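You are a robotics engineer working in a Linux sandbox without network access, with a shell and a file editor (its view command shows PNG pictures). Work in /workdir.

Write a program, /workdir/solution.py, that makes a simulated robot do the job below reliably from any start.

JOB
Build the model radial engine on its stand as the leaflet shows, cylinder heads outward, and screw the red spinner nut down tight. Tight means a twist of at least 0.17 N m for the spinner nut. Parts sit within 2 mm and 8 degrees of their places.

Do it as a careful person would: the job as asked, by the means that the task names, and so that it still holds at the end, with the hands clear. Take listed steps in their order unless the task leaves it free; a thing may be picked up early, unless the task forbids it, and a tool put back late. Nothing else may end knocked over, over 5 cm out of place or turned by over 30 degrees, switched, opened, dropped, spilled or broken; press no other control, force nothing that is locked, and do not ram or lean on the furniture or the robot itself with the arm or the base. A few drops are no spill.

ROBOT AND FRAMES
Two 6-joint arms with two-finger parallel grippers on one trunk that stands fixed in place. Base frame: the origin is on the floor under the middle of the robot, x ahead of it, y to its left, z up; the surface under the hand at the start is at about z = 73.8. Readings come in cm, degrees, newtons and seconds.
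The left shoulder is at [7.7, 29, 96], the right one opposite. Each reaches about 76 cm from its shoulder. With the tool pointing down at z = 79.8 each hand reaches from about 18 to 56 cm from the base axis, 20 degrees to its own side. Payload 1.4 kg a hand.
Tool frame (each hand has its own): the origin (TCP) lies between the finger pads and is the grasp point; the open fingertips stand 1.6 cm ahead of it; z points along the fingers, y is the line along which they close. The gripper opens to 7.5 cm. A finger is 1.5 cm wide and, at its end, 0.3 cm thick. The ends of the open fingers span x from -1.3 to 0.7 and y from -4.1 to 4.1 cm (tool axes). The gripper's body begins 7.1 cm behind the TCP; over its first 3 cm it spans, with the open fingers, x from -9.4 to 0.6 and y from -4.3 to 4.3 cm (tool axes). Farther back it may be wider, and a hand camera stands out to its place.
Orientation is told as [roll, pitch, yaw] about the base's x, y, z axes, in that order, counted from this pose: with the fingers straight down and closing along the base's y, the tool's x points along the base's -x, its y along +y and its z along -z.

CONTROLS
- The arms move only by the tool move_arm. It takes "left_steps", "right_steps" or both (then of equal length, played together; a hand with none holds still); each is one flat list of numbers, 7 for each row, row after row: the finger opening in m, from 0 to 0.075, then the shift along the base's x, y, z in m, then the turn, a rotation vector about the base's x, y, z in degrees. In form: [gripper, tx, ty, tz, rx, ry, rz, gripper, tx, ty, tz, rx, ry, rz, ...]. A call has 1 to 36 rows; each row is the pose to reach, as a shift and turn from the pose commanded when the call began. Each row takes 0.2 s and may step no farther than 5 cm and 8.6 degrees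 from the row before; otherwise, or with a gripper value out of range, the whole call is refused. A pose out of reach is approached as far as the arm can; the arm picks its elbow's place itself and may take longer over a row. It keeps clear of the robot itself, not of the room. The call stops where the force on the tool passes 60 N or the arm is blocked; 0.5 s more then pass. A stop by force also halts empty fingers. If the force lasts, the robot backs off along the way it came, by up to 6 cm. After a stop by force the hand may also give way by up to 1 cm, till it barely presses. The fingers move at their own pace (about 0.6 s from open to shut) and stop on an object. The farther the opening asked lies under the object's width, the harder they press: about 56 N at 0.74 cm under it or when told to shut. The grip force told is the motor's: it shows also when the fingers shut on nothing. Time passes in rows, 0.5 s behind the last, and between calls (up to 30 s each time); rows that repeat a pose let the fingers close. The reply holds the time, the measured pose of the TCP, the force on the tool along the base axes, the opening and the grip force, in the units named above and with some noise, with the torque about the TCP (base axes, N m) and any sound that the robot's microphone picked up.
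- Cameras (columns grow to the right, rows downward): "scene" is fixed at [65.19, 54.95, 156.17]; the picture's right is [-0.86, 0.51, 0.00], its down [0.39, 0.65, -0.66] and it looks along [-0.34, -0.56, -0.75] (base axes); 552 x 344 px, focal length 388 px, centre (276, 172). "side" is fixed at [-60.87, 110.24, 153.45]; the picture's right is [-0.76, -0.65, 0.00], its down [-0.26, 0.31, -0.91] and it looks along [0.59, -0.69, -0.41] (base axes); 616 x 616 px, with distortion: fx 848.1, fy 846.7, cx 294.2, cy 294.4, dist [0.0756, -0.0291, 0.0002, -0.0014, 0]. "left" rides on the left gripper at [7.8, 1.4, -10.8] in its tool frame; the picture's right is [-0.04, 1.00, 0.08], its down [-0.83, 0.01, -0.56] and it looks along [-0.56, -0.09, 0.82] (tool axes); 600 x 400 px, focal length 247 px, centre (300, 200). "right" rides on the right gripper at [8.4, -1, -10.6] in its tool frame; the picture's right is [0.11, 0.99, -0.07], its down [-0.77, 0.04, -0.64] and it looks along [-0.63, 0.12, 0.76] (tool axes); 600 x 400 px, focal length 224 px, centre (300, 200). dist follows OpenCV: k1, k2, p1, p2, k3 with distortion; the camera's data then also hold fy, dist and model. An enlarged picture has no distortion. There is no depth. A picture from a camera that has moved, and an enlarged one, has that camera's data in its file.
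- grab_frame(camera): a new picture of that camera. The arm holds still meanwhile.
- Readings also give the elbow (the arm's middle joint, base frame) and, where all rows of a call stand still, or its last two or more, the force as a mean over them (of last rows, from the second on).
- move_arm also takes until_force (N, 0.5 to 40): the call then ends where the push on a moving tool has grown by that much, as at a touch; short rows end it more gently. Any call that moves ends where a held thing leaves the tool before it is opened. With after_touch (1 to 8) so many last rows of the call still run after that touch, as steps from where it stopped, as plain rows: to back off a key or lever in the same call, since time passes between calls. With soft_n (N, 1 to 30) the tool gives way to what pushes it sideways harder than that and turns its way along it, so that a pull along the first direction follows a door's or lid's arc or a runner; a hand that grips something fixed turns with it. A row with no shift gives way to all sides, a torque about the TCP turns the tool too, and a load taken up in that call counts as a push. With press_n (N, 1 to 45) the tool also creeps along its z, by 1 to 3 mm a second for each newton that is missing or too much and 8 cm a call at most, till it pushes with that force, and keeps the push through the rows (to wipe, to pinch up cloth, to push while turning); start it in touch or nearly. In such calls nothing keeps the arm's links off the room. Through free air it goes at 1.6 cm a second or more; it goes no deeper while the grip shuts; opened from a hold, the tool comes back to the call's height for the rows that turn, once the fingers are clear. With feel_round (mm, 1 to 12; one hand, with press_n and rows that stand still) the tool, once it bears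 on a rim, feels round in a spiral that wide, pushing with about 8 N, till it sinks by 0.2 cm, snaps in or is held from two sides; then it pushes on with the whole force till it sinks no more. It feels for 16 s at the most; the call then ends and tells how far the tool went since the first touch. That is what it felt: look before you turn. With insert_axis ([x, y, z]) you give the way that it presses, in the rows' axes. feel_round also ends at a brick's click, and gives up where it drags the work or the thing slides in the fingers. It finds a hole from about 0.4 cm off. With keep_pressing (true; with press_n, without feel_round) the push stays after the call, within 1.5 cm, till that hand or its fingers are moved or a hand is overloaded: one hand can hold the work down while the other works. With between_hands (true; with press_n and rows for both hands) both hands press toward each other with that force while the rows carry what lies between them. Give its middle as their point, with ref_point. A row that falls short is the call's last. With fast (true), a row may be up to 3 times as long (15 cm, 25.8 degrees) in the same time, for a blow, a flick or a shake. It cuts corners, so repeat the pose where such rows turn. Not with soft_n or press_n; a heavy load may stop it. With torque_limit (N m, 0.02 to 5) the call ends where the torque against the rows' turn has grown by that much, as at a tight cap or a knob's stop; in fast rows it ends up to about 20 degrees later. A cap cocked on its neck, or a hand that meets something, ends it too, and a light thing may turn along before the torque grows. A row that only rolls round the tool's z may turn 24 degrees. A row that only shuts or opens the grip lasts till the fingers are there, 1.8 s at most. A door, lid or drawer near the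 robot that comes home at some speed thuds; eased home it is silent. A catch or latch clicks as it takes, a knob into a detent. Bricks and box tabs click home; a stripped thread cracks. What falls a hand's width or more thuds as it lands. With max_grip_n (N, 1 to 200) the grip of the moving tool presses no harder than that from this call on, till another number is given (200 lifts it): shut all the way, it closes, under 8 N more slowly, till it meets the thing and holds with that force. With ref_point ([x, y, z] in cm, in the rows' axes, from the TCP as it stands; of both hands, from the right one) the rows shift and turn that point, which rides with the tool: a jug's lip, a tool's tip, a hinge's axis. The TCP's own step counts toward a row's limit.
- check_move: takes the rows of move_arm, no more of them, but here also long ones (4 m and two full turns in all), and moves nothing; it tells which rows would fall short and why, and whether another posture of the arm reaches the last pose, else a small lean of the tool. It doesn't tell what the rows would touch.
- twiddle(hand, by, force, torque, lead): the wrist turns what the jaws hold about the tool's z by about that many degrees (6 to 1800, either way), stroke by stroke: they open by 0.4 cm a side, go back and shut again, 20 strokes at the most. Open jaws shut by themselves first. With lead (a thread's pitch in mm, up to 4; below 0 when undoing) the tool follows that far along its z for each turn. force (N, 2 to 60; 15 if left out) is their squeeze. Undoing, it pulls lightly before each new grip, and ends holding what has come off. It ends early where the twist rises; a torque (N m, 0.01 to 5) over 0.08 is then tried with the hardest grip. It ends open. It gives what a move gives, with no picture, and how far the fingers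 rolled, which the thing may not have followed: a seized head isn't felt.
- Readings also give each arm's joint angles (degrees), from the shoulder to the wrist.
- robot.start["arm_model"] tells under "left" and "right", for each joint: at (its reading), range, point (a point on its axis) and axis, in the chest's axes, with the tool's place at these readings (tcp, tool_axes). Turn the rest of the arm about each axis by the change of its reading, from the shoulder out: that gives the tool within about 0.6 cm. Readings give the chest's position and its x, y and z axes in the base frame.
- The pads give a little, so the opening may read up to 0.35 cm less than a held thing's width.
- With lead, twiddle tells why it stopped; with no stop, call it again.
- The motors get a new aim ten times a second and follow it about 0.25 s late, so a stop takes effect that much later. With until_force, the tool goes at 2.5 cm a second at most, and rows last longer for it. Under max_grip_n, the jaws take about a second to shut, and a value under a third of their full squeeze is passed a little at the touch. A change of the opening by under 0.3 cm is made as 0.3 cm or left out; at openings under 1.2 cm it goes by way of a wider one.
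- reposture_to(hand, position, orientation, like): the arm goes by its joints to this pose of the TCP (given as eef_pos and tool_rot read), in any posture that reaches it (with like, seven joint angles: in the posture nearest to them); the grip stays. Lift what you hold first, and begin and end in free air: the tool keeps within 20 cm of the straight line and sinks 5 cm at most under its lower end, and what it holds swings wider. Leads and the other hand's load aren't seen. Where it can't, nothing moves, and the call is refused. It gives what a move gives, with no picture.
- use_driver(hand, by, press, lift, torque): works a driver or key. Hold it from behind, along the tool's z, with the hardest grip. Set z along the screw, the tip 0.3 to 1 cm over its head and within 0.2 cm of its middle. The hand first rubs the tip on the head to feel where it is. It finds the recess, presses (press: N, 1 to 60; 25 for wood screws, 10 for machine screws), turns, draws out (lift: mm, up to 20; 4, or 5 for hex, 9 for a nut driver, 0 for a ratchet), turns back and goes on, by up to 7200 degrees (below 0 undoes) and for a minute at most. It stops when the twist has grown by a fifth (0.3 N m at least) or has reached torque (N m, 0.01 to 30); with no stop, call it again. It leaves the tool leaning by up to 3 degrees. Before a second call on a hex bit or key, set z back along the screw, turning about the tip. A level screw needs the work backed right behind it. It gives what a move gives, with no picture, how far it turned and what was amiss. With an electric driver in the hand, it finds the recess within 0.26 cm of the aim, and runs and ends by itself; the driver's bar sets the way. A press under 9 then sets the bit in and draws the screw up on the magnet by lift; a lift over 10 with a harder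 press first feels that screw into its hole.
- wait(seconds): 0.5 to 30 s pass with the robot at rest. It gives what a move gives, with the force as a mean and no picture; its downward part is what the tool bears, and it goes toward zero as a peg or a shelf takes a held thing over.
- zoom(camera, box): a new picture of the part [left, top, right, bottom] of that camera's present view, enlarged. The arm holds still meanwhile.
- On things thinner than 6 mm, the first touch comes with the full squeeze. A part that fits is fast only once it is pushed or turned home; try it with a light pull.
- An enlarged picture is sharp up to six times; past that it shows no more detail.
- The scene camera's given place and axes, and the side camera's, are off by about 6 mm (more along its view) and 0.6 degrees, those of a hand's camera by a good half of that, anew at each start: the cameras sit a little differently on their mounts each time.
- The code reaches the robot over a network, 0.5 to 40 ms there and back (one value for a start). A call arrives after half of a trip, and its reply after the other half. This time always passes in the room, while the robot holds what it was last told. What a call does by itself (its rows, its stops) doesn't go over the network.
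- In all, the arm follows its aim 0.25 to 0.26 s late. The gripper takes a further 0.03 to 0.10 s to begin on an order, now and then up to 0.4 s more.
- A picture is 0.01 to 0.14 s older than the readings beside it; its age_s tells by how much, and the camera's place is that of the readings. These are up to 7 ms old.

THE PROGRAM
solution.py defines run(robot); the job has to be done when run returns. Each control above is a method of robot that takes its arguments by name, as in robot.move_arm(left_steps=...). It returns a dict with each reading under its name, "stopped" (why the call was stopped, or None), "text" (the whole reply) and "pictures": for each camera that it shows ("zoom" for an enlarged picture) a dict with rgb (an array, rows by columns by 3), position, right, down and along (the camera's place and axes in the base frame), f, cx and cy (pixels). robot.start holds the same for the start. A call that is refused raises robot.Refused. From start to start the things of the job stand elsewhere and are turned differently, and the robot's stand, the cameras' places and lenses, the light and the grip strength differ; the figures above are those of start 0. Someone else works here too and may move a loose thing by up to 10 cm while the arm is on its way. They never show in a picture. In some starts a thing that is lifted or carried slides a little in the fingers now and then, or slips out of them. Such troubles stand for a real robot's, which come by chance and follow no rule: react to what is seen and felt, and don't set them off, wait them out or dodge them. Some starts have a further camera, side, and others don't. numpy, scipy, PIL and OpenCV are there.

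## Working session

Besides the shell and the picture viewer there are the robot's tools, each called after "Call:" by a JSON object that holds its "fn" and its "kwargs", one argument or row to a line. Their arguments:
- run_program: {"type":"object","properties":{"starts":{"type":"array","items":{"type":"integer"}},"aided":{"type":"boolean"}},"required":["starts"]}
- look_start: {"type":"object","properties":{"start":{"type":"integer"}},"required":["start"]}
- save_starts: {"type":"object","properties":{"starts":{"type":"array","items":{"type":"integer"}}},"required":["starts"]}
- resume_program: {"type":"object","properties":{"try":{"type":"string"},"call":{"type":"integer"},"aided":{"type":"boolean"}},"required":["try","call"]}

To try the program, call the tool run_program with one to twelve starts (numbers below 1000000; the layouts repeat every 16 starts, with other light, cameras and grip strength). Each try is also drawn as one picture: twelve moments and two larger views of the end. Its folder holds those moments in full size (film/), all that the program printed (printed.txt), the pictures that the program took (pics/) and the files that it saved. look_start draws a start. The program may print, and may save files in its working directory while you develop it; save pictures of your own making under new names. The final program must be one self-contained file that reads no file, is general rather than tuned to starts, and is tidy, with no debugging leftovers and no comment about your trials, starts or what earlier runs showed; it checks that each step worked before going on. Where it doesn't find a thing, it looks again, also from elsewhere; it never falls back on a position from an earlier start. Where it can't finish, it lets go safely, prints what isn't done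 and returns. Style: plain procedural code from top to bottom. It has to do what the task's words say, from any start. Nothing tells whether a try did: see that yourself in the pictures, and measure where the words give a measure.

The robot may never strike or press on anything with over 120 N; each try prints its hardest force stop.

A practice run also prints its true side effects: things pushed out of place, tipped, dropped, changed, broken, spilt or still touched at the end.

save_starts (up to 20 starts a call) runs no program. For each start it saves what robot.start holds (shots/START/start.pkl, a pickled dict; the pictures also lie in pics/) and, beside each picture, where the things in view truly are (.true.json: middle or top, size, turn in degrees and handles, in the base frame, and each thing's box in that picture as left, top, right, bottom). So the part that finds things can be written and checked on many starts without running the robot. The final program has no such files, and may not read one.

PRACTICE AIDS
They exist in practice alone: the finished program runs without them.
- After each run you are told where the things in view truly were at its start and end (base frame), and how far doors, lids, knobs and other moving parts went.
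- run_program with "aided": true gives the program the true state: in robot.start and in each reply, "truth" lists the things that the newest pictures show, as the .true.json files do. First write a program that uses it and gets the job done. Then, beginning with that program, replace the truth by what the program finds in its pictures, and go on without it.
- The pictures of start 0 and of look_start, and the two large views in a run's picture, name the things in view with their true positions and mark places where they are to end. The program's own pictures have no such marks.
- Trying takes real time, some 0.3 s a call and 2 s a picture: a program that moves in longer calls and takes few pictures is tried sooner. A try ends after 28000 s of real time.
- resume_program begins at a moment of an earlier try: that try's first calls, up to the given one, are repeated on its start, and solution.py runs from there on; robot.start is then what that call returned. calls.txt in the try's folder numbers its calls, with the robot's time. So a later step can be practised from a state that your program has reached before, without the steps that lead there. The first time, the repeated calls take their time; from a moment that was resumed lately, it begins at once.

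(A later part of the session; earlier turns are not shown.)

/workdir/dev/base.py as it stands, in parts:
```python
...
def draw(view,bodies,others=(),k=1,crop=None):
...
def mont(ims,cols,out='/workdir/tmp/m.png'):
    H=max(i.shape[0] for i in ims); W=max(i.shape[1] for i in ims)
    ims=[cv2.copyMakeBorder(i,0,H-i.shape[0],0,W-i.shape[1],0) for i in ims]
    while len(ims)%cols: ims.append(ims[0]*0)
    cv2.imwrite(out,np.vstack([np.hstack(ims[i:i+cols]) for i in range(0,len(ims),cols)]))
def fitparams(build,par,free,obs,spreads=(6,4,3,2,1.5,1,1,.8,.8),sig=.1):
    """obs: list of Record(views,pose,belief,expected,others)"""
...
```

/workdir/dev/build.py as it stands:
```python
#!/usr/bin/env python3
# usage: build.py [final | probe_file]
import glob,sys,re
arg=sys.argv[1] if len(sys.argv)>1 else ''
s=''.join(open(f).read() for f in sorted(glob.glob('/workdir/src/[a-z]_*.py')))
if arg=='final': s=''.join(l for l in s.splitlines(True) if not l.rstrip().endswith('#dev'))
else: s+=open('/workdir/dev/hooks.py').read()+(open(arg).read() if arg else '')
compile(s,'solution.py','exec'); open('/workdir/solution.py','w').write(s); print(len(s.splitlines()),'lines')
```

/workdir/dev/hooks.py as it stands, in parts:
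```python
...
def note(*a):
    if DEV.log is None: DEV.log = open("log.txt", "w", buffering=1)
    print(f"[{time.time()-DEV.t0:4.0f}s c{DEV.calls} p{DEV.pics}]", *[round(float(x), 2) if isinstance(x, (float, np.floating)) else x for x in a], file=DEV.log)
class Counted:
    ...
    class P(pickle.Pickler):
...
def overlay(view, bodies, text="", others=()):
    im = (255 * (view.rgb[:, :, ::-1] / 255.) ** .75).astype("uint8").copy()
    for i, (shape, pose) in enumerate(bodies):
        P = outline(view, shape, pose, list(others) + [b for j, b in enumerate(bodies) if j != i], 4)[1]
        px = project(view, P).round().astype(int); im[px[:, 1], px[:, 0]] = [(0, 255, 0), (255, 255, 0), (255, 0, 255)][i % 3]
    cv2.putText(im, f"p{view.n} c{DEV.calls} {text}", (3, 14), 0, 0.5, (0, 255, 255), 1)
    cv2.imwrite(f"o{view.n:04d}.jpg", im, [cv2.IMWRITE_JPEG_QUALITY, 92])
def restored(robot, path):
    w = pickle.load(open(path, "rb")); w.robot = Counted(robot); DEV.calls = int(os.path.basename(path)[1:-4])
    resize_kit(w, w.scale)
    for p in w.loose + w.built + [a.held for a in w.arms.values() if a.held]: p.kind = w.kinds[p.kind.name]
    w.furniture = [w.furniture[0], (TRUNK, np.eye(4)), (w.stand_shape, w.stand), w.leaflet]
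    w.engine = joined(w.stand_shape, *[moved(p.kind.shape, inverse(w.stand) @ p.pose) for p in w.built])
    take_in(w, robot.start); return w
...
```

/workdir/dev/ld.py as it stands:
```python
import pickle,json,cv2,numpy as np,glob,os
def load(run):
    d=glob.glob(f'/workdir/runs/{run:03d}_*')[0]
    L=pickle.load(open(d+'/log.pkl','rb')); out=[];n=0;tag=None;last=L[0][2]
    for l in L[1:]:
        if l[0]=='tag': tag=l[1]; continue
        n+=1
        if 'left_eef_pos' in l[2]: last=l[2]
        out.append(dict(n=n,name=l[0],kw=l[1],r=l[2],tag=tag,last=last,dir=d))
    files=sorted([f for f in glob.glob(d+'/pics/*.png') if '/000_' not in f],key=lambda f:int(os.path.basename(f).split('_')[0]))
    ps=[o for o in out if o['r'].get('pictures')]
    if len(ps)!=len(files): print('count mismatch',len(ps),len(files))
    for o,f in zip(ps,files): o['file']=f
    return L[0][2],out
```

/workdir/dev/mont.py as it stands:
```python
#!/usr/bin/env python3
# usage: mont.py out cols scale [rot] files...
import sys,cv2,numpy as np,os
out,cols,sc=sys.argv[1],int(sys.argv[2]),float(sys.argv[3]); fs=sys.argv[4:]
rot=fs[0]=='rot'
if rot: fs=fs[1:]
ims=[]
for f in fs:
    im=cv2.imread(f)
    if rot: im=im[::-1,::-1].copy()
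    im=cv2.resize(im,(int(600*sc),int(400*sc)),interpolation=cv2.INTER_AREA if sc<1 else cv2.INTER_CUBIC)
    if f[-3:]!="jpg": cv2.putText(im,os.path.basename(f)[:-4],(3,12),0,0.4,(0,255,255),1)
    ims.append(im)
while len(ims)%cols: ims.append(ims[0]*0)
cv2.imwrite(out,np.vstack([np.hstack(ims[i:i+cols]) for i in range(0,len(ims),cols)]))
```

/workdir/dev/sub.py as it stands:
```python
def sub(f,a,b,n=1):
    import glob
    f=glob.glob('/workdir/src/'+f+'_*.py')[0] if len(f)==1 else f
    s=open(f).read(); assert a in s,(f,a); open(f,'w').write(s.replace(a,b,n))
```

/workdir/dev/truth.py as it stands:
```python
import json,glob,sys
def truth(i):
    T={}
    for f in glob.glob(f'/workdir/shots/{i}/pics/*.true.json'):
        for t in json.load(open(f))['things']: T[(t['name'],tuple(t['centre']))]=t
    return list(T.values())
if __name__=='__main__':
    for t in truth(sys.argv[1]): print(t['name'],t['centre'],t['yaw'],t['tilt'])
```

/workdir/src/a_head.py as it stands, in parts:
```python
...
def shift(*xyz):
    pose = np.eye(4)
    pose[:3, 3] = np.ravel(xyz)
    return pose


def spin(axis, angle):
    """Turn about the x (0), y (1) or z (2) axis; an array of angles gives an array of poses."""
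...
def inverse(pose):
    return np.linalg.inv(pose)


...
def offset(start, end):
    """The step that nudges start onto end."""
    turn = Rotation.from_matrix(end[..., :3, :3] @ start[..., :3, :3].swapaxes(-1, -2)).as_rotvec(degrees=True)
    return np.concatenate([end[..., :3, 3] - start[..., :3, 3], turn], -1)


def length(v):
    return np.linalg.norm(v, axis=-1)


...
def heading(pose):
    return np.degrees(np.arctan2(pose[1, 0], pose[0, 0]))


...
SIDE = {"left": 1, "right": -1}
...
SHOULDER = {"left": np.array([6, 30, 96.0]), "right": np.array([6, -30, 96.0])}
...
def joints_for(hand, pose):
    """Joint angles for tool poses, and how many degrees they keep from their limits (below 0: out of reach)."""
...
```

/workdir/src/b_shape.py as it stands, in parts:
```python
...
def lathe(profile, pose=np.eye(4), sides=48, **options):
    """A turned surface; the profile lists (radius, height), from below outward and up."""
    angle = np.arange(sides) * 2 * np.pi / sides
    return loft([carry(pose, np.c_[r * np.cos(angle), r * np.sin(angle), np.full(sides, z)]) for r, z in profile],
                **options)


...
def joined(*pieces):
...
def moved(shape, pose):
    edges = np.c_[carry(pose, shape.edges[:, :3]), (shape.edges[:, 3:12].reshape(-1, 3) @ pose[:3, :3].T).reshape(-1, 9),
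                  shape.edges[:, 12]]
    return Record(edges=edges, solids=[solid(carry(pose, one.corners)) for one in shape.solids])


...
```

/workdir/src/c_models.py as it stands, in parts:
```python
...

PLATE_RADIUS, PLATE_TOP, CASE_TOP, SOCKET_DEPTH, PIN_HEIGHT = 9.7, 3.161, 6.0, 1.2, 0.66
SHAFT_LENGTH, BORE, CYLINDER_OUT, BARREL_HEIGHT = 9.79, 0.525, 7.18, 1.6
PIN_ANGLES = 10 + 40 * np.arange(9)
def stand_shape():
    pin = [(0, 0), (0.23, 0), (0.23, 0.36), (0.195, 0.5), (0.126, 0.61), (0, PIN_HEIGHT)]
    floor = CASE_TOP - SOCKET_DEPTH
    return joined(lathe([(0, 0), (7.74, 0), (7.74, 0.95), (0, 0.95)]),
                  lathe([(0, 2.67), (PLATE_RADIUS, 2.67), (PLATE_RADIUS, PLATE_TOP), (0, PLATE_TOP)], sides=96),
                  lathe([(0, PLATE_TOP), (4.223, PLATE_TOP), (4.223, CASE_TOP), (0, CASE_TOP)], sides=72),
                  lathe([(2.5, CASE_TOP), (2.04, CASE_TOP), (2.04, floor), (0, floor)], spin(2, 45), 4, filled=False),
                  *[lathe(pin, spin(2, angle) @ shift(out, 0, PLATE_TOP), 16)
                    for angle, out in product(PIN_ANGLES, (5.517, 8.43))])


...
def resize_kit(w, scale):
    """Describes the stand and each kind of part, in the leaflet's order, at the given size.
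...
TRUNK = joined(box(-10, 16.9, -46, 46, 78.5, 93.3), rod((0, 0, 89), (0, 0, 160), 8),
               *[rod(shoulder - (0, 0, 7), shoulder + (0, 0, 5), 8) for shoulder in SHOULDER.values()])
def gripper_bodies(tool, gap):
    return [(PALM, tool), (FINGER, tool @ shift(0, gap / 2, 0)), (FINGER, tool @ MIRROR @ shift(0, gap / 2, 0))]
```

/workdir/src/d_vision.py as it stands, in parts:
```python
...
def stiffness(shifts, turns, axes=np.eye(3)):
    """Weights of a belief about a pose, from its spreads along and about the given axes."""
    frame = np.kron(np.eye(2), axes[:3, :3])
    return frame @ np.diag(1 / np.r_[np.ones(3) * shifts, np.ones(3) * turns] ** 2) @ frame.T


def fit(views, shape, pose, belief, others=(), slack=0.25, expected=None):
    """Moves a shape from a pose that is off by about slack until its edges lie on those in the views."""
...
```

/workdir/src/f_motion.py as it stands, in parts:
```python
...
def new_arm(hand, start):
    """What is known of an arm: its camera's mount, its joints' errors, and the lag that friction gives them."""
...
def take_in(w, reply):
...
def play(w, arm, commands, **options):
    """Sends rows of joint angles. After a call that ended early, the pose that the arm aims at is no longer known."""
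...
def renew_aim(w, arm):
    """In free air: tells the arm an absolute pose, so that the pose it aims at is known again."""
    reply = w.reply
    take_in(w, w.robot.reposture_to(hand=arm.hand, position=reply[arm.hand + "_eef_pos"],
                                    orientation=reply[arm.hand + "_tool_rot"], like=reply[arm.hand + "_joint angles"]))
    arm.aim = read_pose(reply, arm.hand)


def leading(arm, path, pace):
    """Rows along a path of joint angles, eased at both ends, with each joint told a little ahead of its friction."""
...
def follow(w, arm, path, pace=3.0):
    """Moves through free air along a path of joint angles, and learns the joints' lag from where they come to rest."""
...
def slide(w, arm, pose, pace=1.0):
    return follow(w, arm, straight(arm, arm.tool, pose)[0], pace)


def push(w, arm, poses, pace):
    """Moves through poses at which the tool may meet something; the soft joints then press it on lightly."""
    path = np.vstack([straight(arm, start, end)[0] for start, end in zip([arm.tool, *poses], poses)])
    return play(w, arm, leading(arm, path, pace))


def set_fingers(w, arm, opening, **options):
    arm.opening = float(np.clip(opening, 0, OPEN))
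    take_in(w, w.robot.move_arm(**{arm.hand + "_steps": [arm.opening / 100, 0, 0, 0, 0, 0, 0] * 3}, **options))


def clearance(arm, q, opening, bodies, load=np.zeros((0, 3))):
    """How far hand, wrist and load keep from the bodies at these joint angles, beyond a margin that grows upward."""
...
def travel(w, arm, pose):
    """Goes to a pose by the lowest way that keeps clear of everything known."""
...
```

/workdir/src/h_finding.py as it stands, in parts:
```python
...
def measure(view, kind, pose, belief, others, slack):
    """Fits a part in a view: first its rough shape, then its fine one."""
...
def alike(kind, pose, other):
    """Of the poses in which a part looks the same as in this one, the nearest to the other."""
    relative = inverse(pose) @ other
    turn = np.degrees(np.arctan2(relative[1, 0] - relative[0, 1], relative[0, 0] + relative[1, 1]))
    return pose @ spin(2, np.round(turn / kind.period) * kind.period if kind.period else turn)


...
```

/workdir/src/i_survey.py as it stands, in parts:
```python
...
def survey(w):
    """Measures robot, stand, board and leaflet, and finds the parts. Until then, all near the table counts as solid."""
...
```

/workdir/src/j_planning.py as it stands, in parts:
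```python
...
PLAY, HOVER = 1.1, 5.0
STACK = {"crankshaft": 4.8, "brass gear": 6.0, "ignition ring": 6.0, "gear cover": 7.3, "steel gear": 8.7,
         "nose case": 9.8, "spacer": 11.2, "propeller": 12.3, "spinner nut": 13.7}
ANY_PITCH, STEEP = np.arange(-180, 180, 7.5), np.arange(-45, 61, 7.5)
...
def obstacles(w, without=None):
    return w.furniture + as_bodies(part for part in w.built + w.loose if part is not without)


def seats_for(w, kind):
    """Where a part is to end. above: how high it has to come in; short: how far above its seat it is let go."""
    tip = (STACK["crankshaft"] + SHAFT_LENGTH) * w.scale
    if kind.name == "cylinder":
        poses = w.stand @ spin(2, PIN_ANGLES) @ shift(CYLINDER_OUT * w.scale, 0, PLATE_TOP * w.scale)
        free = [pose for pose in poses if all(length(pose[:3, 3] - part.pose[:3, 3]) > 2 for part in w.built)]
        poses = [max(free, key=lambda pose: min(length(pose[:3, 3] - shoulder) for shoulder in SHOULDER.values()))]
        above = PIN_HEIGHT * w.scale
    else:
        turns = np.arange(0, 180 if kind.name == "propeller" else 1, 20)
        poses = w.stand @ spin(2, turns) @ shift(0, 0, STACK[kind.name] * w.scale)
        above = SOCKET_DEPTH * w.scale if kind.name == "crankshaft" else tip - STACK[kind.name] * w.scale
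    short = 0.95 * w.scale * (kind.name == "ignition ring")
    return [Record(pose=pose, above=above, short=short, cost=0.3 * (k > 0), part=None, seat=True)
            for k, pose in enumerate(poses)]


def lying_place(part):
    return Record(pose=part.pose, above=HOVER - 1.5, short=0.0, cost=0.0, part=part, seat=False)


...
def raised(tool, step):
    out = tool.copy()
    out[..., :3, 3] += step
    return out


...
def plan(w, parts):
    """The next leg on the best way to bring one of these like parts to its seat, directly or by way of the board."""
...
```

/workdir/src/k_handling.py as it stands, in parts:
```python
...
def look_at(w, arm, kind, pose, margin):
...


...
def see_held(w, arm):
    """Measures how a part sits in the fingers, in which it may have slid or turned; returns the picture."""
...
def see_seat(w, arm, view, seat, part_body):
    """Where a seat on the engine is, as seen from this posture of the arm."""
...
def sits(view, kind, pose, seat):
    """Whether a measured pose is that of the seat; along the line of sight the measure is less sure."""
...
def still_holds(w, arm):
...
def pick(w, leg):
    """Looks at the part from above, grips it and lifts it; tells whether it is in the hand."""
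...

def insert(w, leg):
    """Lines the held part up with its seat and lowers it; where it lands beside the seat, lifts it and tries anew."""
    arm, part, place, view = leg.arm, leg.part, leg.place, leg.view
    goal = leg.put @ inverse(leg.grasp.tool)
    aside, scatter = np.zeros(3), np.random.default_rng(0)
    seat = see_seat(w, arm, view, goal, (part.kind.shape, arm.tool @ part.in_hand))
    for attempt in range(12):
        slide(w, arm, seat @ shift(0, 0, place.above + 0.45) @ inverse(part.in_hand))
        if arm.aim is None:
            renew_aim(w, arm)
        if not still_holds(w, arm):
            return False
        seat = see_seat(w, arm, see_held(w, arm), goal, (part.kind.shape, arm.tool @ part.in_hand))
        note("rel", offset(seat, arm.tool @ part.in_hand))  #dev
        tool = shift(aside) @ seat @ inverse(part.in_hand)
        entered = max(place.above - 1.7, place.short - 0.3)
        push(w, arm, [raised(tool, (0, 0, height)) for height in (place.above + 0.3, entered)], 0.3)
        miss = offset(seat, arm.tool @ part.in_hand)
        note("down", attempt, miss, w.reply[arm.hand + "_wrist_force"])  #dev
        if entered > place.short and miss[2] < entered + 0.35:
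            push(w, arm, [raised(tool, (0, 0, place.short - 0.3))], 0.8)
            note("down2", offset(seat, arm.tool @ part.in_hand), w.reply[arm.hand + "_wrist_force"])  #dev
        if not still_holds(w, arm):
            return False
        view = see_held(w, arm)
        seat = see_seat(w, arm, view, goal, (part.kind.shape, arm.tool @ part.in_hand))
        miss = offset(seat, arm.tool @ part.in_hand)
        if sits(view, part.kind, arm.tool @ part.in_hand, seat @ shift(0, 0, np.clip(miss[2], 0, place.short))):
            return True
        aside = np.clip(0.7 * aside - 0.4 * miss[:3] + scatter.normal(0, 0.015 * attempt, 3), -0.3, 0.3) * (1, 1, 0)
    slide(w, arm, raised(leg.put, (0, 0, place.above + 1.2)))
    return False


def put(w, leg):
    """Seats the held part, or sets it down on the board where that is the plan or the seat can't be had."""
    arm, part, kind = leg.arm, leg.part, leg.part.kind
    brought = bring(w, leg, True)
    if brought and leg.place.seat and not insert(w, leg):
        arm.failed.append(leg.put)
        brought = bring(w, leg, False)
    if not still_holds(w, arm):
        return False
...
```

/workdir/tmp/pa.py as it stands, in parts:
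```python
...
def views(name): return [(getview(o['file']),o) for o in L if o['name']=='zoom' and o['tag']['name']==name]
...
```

View /workdir/runs/019_start0/film.png

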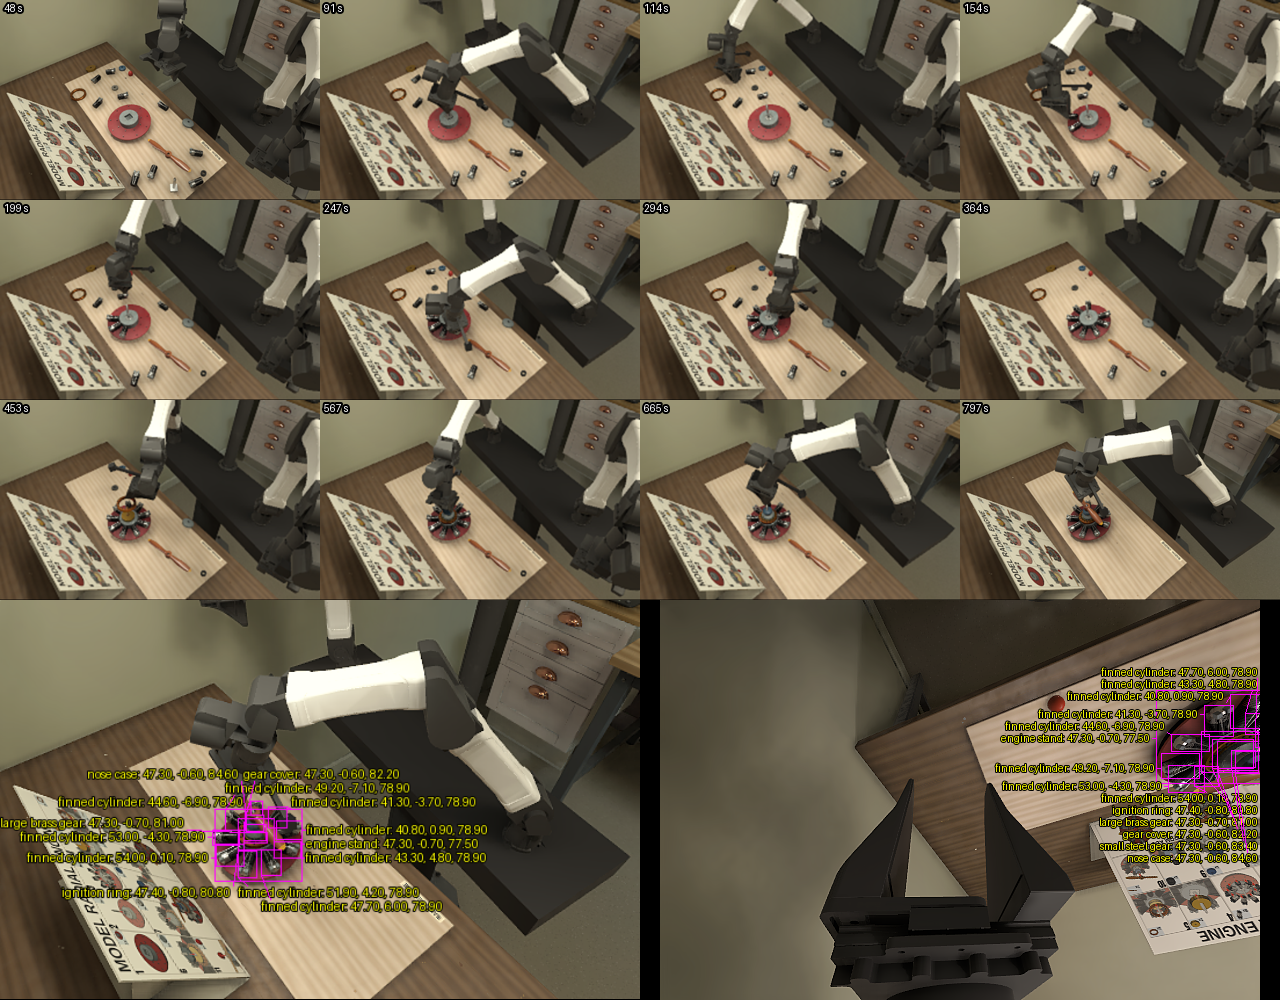

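```bash
cd /workdir && cat >> dev/base.py <<'E'
def runviews(rundir):
    out={}
    with open(f'/workdir/runs/{rundir}/views.pkl','rb') as f:
        while True:
            try: n,pose,fl,c,hand,tool,gap,rdg=pickle.load(f)
            except EOFError: break
            out[n]=Record(n=n,name=str(n),pose=pose,f=fl,centre=c,hand=hand,tool=tool,gap=gap,readings=rdg,own=gripper_bodies(tool,gap),wide=False)
    return out
def withpic(rundir,v):
    fs=sorted(glob.glob(f'/workdir/runs/{rundir}/pics/*zoom*.png'),key=lambda f:int(os.path.basename(f).split('_')[0]))
    v.rgb=np.ascontiguousarray(cv2.imread(fs[v.n-1])[:,:,::-1]); return v
def loadw(path):
    w=pickle.load(open('/workdir/runs/'+path+'.pkl','rb')); resize_kit(w,w.scale)
    for p in w.loose+w.built: p.kind=w.kinds[p.kind.name]
    w.furniture=[w.furniture[0],(TRUNK,np.eye(4)),(w.stand_shape,w.stand),w.leaflet]
    w.engine=joined(w.stand_shape,*[moved(p.kind.shape,inverse(w.stand)@p.pose) for p in w.built]); return w
E
ls runs/019_start0/pics | head -8; ls runs/019_start0/pics | wc -l; grep -E "engine" runs/019_start0/log.txt | head -12 | cut -c1-100; sh dev/mo.sh 019_start0 2 1 4 6 17 18 2>&1 | tail -1 || true; cat dev/mo.sh
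```

```text
086_zoom.json
086_zoom.png
092_zoom.json
092_zoom.png
095_zoom.json
095_zoom.png
096_zoom.json
096_zoom.png
590
[  24s c83 p4] engine 0.85 1081 [-0.05 -0.27  0.27 -0.65  0.28 -0.05]
[  26s c86 p6] engine 0.86 1105 [ 0.02 -0.31  0.32 -0.72  0.27 -0.03]
[  29s c89 p8] engine 0.85 1185 [-0.04 -0.3   0.27 -0.68  0.22 -0.06]
[  31s c92 p10] engine 0.86 1114 [-0.02 -0.27  0.33 -0.64  0.3  -0.08]
[  34s c95 p12] engine 0.85 1180 [-0.02 -0.29  0.22 -0.68  0.26  0.04]
[  36s c98 p14] engine 0.85 1105 [-0.03 -0.33  0.32 -0.65  0.29 -0.04]
[  40s c101 p16] engine 0.85 1189 [-0.06 -0.33  0.28 -0.7   0.28 -0.08]
[  43s c105 p18] engine 0.9 1262 [ 0.01 -0.23  0.22 -0.68  0.29 -0.  ]
[  59s c116 p22] engine 0.74 1225 [ 0.01  0.2   0.13  0.32  0.11 -0.06]
[  61s c119 p24] engine 0.72 1340 [-0.04  0.24  0.13  0.58  0.16 -0.12]
[  64s c122 p26] engine 0.73 1323 [-0.01  0.25  0.11  0.66  0.2  -0.19]
[  66s c125 p28] engine 0.72 1362 [ 0.03  0.19  0.18  0.63  0.22 -0.17]
#!/bin/bash
# usage: mo.sh rundir cols scale n...
d=$1; c=$2; s=$3; shift 3; fs=""; for n in "$@"; do fs="$fs $(printf "/workdir/runs/$d/o%04d.jpg" $n)"; done
rm -f /workdir/tmp/m.png; /workdir/dev/mont.py /workdir/tmp/m.png $c $s $fs
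```

View /workdir/tmp/m.png

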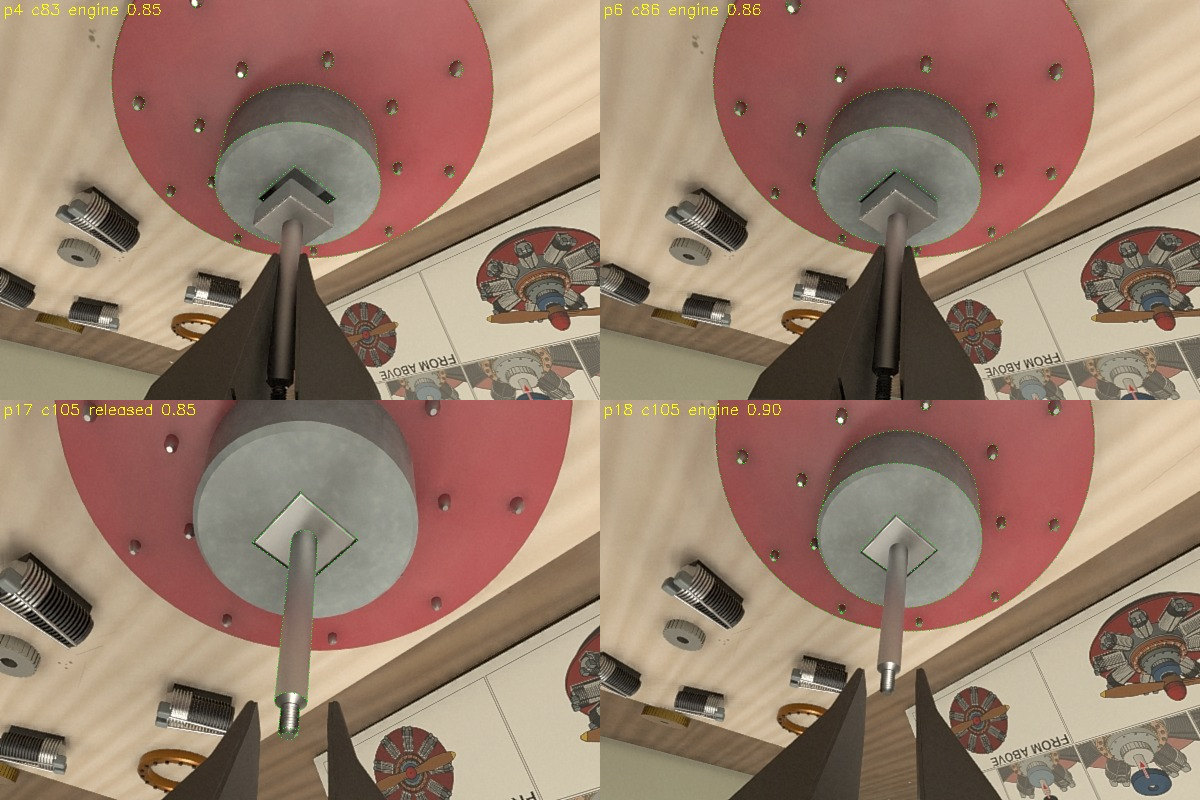

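```bash
cd /workdir && cat > tmp/t22.py <<'E'
exec(open('/workdir/dev/base.py').read())
w=loadw('019_start0/w105'); V=runviews('019_start0'); s=w.scale; print(s,w.stand[:3,3])
def build(pr,pc,pb,cr,cs,ct,ci,so,p1,p2,ph,rp):
    T=3.2
    pin=[(0,0),(rp,0),(rp,.545*ph),(.85*rp,.757*ph),(.55*rp,.924*ph),(0,ph)]
    return joined(lathe([(0,0),(7.74,0),(7.74,.95),(0,.95)]),lathe([(0,pb),(9.7,pb),(9.7,T-pc),(0,T)],sides=96),
      lathe([(0,T),(cr,T),(cr,cs),(ci,ct),(0,ct)],sides=72),lathe([(2.5,ct),(so,ct),(so,ct-1.2),(0,ct-1.2)],spin(2,45),4,filled=False),
      *[lathe(pin,spin(2,a)@shift(o,0,T),16) for a,o in product(PIN_ANGLES,(p1,p2))])
obs=[]
def add(w,v,others=()):
    r=fit([v],w.stand_shape,w.stand,stiffness(.5,1),others,.3)
    v=Record(**vars(v)); P=r.pose.copy(); c=v.pose[:3,3]; P[:3,3]=c+(P[:3,3]-c)/w.scale; v.smoothed={}
    obs.append(Record(views=[v],pose=P,expected=P,belief=stiffness(1,2),others=list(others)))
for n in (4,6,17,18): add(w,withpic('019_start0',V[n]),[(w.kinds['crankshaft'].shape,shift(0,0,{4:2.4,6:1.6}.get(n,-.1))@w.built[0].pose)])
for i in (6,7,8,12):
    d=pickle.load(open(f'runs/016_start{i}/survey.pkl','rb'))
    for v in d['views']:
        if not v.wide: add(d['w'],v)
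par=dict(pr=9.7,pc=.03,pb=2.7,cr=4.22,cs=6.03,ct=6.2,ci=4.0,so=2.04,p1=5.517,p2=8.43,ph=.66,rp=.23)
par=fitparams(build,par,[k for k in par if k!='pr'],obs,spreads=(2,1.5,1,1,.8,.8))
mont([draw(o.views[0],[(build(**par),o.pose)],o.others,k=2,crop=(600,500)) for o in obs[1:5]],2)
E
python3 tmp/t22.py
```

```text
0.9416276349599656 [48.16  -1.156 74.566]
pr=9.700,pc=0.056,pb=2.608,cr=4.221,cs=5.976,ct=6.210,ci=4.039,so=2.008,p1=5.519,p2=8.431,ph=0.615,rp=0.234
sd 
```

View /workdir/tmp/m.png

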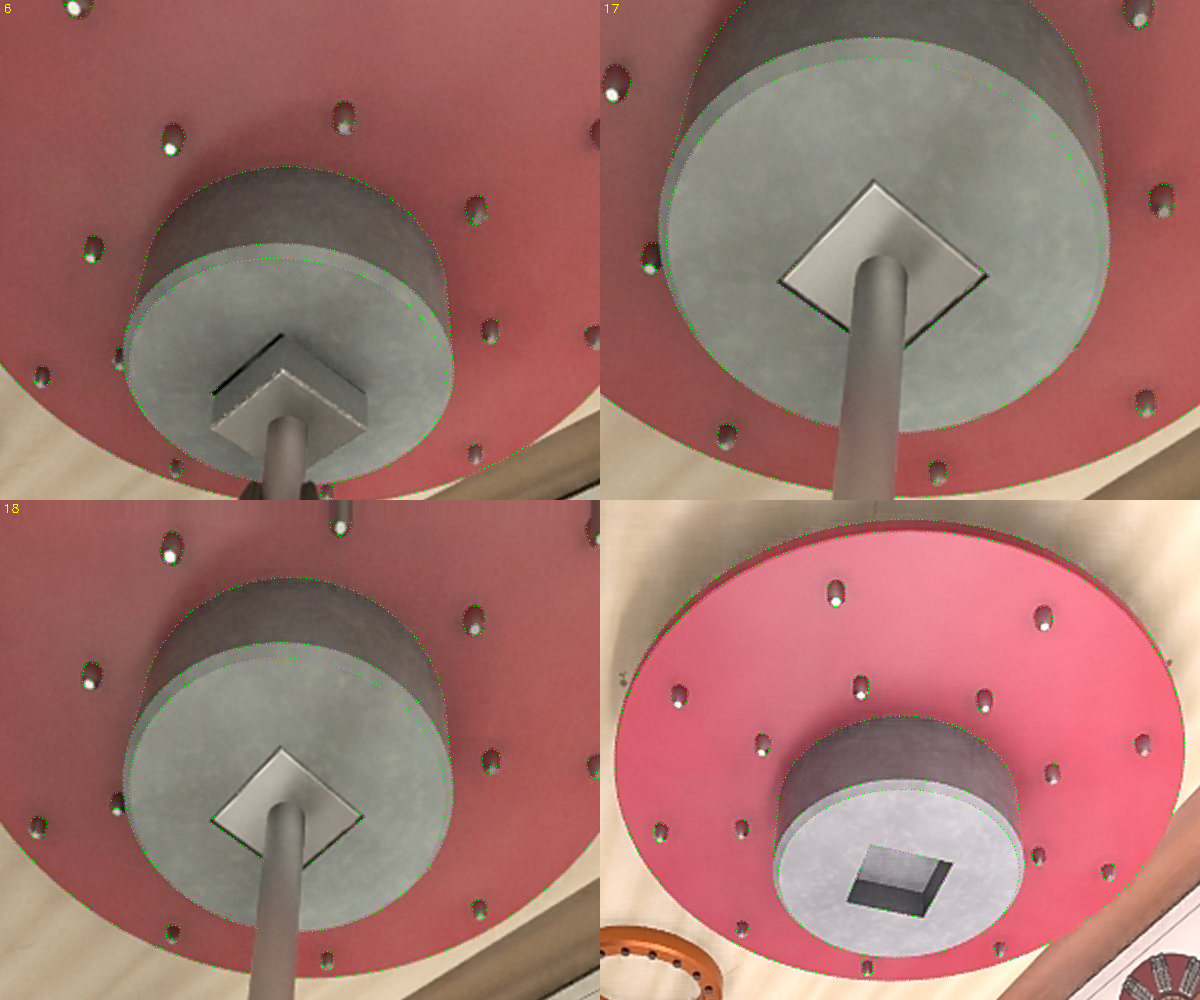

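```bash
cd /workdir && python3 - <<'E'
import sys; sys.path.insert(0,'/workdir/dev')
from sub import sub
sub('c','9.7, 3.161, 6.0, 1.2, 0.66','9.7, 3.2, 6.21, 1.2, 0.615')
sub('c','[(0, 0), (0.23, 0), (0.23, 0.36), (0.195, 0.5), (0.126, 0.61), (0, PIN_HEIGHT)]','[(0, 0), (0.234, 0), (0.234, 0.335), (0.199, 0.466), (0.129, 0.568), (0, PIN_HEIGHT)]')
sub('c','[(0, 2.67), (PLATE_RADIUS, 2.67), (PLATE_RADIUS, PLATE_TOP), (0, PLATE_TOP)]','[(0, 2.608), (PLATE_RADIUS, 2.608), (PLATE_RADIUS, 3.144), (0, PLATE_TOP)]')
sub('c','(4.223, PLATE_TOP), (4.223, CASE_TOP), (0, CASE_TOP)], sides=72','(4.221, PLATE_TOP), (4.221, 5.976), (4.039, CASE_TOP), (0, CASE_TOP)], sides=72')
sub('c','(2.04, CASE_TOP), (2.04, floor)','(2.008, CASE_TOP), (2.008, floor)')
sub('j','''STACK = {"crankshaft": 4.8, "brass gear": 6.0, "ignition ring": 6.0, "gear cover": 7.3, "steel gear": 8.7,
         "nose case": 9.8, "spacer": 11.2, "propeller": 12.3, "spinner nut": 13.7}''','''ABOVE_CASE = {"crankshaft": -SOCKET_DEPTH, "brass gear": 0, "ignition ring": 0, "gear cover": 1.3, "steel gear": 2.7,
              "nose case": 3.8, "spacer": 5.2, "propeller": 6.3, "spinner nut": 7.7}''')
s=open('src/j_planning.py').read(); a=s.index('def seats_for'); b=s.index('def lying_place')
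s=s[:a]+'''def seats_for(w, kind):
    """Where a part is to end, and the heights above that at which it comes in, meets its guide and is let go."""
    if kind.name == "cylinder":
        poses = w.stand @ spin(2, PIN_ANGLES) @ shift(CYLINDER_OUT * w.scale, 0, PLATE_TOP * w.scale)
        free = [pose for pose in poses if all(length(pose[:3, 3] - part.pose[:3, 3]) > 2 for part in w.built)]
        poses = [max(free, key=lambda pose: min(length(pose[:3, 3] - shoulder) for shoulder in SHOULDER.values()))]
        rim, above = PIN_HEIGHT, 2.1
    else:
        turns = np.arange(0, 180 if kind.name == "propeller" else 1, 20)
        poses = w.stand @ spin(2, turns) @ shift(0, 0, (CASE_TOP + ABOVE_CASE[kind.name]) * w.scale)
        rim = above = SOCKET_DEPTH if kind.name == "crankshaft" else SHAFT_LENGTH - SOCKET_DEPTH - ABOVE_CASE[kind.name]
    short = 0.95 * (kind.name == "ignition ring")
    return [Record(pose=pose, above=above * w.scale, rim=rim * w.scale, short=short * w.scale, cost=0.3 * (k > 0),
                   part=None, seat=True) for k, pose in enumerate(poses)]


'''+s[b:]; open('src/j_planning.py','w').write(s)
s=open('src/k_handling.py').read(); a=s.index('def insert'); b=s.index('def put(')
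s=s[:a]+'''def insert(w, leg):
    """Lines the held part up with its seat and lowers it; where it lands beside the seat, lifts it and tries anew."""
    arm, part, place, view = leg.arm, leg.part, leg.place, leg.view
    goal = leg.put @ inverse(leg.grasp.tool)
    aside, scatter = np.zeros(3), np.random.default_rng(0)
    seat = see_seat(w, arm, view, goal, (part.kind.shape, arm.tool @ part.in_hand))
    for attempt in range(12):
        tool = seat @ inverse(part.in_hand)
        start = max(place.rim + 0.6, arm.tool[2, 3] - tool[2, 3] - 0.4)
        push(w, arm, [raised(tool, (0, 0, height)) for height in (start, place.rim + 0.45)], 0.8)
        if arm.aim is None:
            renew_aim(w, arm)
        if not still_holds(w, arm):
            return False
        seat = see_seat(w, arm, see_held(w, arm), goal, (part.kind.shape, arm.tool @ part.in_hand))
        note("rel", offset(seat, arm.tool @ part.in_hand))  #dev
        tool = shift(aside) @ seat @ inverse(part.in_hand)
        stages = np.unique(np.maximum(place.rim - np.array([1.7, 3.7, np.inf]), place.short - 0.35))[::-1]
        push(w, arm, [raised(tool, (0, 0, height)) for height in (place.rim + 0.3, stages[0])], 0.3)
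        for reached, height in zip(stages, stages[1:]):
            if arm.tool[2, 3] - tool[2, 3] < reached + 1.1:
                push(w, arm, [raised(tool, (0, 0, height))], 0.8)
        note("down", attempt, offset(seat, arm.tool @ part.in_hand), w.reply[arm.hand + "_wrist_force"])  #dev
        if not still_holds(w, arm):
            return False
        view = see_held(w, arm)
        seat = see_seat(w, arm, view, goal, (part.kind.shape, arm.tool @ part.in_hand))
        miss = offset(seat, arm.tool @ part.in_hand)
        if sits(view, part.kind, arm.tool @ part.in_hand, seat @ shift(0, 0, np.clip(miss[2], 0, place.short))):
            return True
        aside = np.clip(0.7 * aside - 0.4 * miss[:3] + scatter.normal(0, 0.015 * attempt, 3), -0.3, 0.3)
    slide(w, arm, raised(leg.put, (0, 0, place.above + 1.2)))
    return False


'''+s[b:]; open('src/k_handling.py','w').write(s)
E
cat > src/l_nut.py <<'E'


# ---------------------------------------------------------------- screwing the nut down

def stroke_range(w, arm, seat, hold, opening):
    """The longest clockwise run of turns about the shaft through which the arm can take a hold on the nut."""
    turns = np.arange(360, 0, -5)
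    tools = seat @ spin(2, turns) @ hold
    q, room = joints_for(arm.hand, tools)
    good = np.minimum(room, joints_for(arm.hand, raised(tools, (0, 0, 1.5)))[1]) > 4
    good[good] = clearance(arm, q[good], opening, obstacles(w)[1:4]) > 1 if good.any() else []
    labels = ndimage.label(np.tile(good, 2))[0]
    return np.r_[turns, turns - 360][labels == 1 + np.bincount(labels, minlength=2)[1:].argmax()]
E
cat > tmp/pre.py <<'E'

def setup(robot):
    import glob
    if robot.start['t']>1:
        st=list(robot.start['left_eef_pos'])+list(robot.start['right_eef_pos'])+[robot.start['t']]
        def d(f):
            r=pickle.load(open(f[:-4]+'.key','rb')) if os.path.exists(f[:-4]+'.key') else pickle.load(open(f,'rb')).reply
            return length(np.subtract(list(r['left_eef_pos'])+list(r['right_eef_pos'])+[r['t']],st))
        f=min(sorted(glob.glob('/workdir/runs/*/w[0-9]*.pkl')),key=d); w=restored(robot,f); note(f,d(f))
        for a in w.arms.values(): a.failed=getattr(a,'failed',[])
    else:
        robot=Counted(robot); w=Record(robot=robot,arms={h:new_arm(h,robot.start) for h in SIDE},built=[],loose=[]); resize_kit(w,1); take_in(w,robot.start); survey(w)
    return w
E
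cat tmp/pre.py > tmp/p9.py; cat >> tmp/p9.py <<'E'
def run(robot):
    w=setup(robot)
    for p in w.built: p.pose=p.pose@shift(0,0,.04 if p.kind.name=='cylinder' else .2)
    w.engine = joined(w.stand_shape, *[moved(p.kind.shape, inverse(w.stand) @ p.pose) for p in w.built])
    kind=w.kinds['spinner nut']; leg=plan(w,w.loose); arm,part=leg.arm,leg.part
    assert pick(w,leg)
    goal=leg.place.pose; turns=stroke_range(w,arm,goal,inverse(part.in_hand),leg.grasp.opening); note('range',turns[0],turns[-1])
    k=max(0,(len(turns)-25)//2); turns=turns[k:k+25]
    T=lambda t,h: seat@spin(2,t)@shift(0,0,h)@inverse(part.in_hand)
    def st(tag): note(tag,offset(seat,alike(kind,arm.tool@part.in_hand,seat))[:5],'yaw',heading(inverse(seat)@arm.tool@part.in_hand),'F',w.reply[arm.hand+'_wrist_force'],'T',w.reply[arm.hand+'_torque'],'gap',arm.gap,w.reply[arm.hand+'_grip_force'])
    seat=goal; travel(w,arm,T(turns[0],2.2))
    for h in (1.4,0.2):
        seat=see_seat(w,arm,see_held(w,arm),goal,(kind.shape,arm.tool@part.in_hand)); st('look')
        push(w,arm,[T(turns[0],h)],.3); st('down')
    see_held(w,arm); st('seen')
    for n in range(30):
        h=offset(seat,arm.tool@part.in_hand)[2]
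        path=joints_for(arm.hand,T(turns,h-.3))[0]
        ok=play(w,arm,leading(arm,path[1:],1.5),torque_limit=.2); st(f'stroke {n}')
        if not ok:
            note(w.reply['text']); see_held(w,arm); break
        if n%3==0: see_held(w,arm); st('seen')
        h=offset(seat,arm.tool@part.in_hand)[2]
        set_fingers(w,arm,leg.grasp.opening)
        follow(w,arm,joints_for(arm.hand,T(turns[::-1],h))[0],3); st('back')
        v=look_at(w,arm,kind,seat,1.5); r=measure(v,kind,seat@shift(0,0,h),stiffness(.3,4),[(w.engine,w.stand)],.15); overlay(v,[(kind.shape,r.pose)],'nut'); note('NUT',r.support,offset(seat,r.pose))
        set_fingers(w,arm,0); part.in_hand=inverse(arm.tool)@alike(kind,r.pose,arm.tool@part.in_hand) if 0 else part.in_hand
    set_fingers(w,arm,leg.grasp.opening); st('open'); slide(w,arm,raised(arm.tool,(0,0,4))); look_at(w,arm,kind,seat,1.5)
E
python3 dev/build.py tmp/p9.py; tail -2 runs/019_start0/calls.txt; ls runs/019_start0/w*.key | tail -3
```

```text
1662 lines
658 797.2 s zoom
659 797.2 s zoom
runs/019_start0/w569.key
runs/019_start0/w659.key
runs/019_start0/w73.key
```

Call:
{"fn": "resume_program", "kwargs": {
  "try": "019_start0",
  "call": 659,
  "aided": true
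}}

```text
start 0: the program ran to its end; ended at 1207 s after 177 calls; force stops 0; side effects: none; picture: runs/020_start0/film.png
truly, at the start (base frame, cm): engine stand middle [47.3, -0.6, 77.5], turned -83.0 degrees; model crankshaft middle [45.9, 31.8, 79.3], turned -119.0 degrees; finned cylinder middle [41.4, -35.3, 76.1], turned 159.0 degrees; finned cylinder middle [54.9, -18.3, 76.1], turned -152.0 degrees; finned cylinder middle [43.2, -16.3, 76.1], turned 165.0 degrees; finned cylinder middle [31.5, 25.2, 76.1], turned -41.0 degrees; finned cylinder middle [30.2, -1.3, 76.1], turned -71.0 degrees; finned cylinder middle [49.7, 23.4, 76.1], turned 39.0 degrees; finned cylinder middle [38.6, 34.5, 76.1], turned -8.0 degrees; finned cylinder middle [50.1, -33.8, 76.1], turned 26.0 degrees; finned cylinder middle [56.1, 22.3, 76.1], turned -132.0 degrees; ignition ring middle [61.1, -29.2, 75.2], turned 143.0 degrees; large brass gear middle [49.3, -44.3, 74.9], turned 165.0 degrees; gear cover middle [25.4, 11.7, 75.2], turned 156.0 degrees; small steel gear middle [44.2, -24.0, 75.2], turned 95.0 degrees; nose case middle [34.9, -35.7, 75.4], turned 102.0 degrees
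truly, at the end (base frame, cm): engine stand middle [47.3, -0.6, 77.5], turned -83.0 degrees; model crankshaft middle [47.3, -0.6, 83.8], turned -172.0 degrees; finned cylinder middle [40.8, 0.9, 78.9], turned 167.0 degrees; finned cylinder middle [44.6, -6.8, 78.9], turned -114.0 degrees; finned cylinder middle [49.2, -7.1, 78.9], turned -73.0 degrees; finned cylinder middle [52.9, -4.4, 78.9], turned -33.0 degrees; finned cylinder middle [43.3, 4.8, 78.9], turned 126.0 degrees; finned cylinder middle [41.3, -3.7, 78.9], turned -153.0 degrees; finned cylinder middle [51.9, 4.2, 78.9], turned 47.0 degrees; finned cylinder middle [54.0, 0.1, 78.9], turned 7.0 degrees; finned cylinder middle [47.7, 6.1, 78.9], turned 87.0 degrees; ignition ring middle [47.4, -0.7, 80.8], turned 178.0 degrees; large brass gear middle [47.3, -0.6, 81.0], turned -94.0 degrees; gear cover middle [47.3, -0.6, 82.2], turned -119.0 degrees; small steel gear middle [47.3, -0.6, 83.4], turned 158.0 degrees; nose case middle [47.3, -0.6, 84.6], turned -165.0 degrees
```

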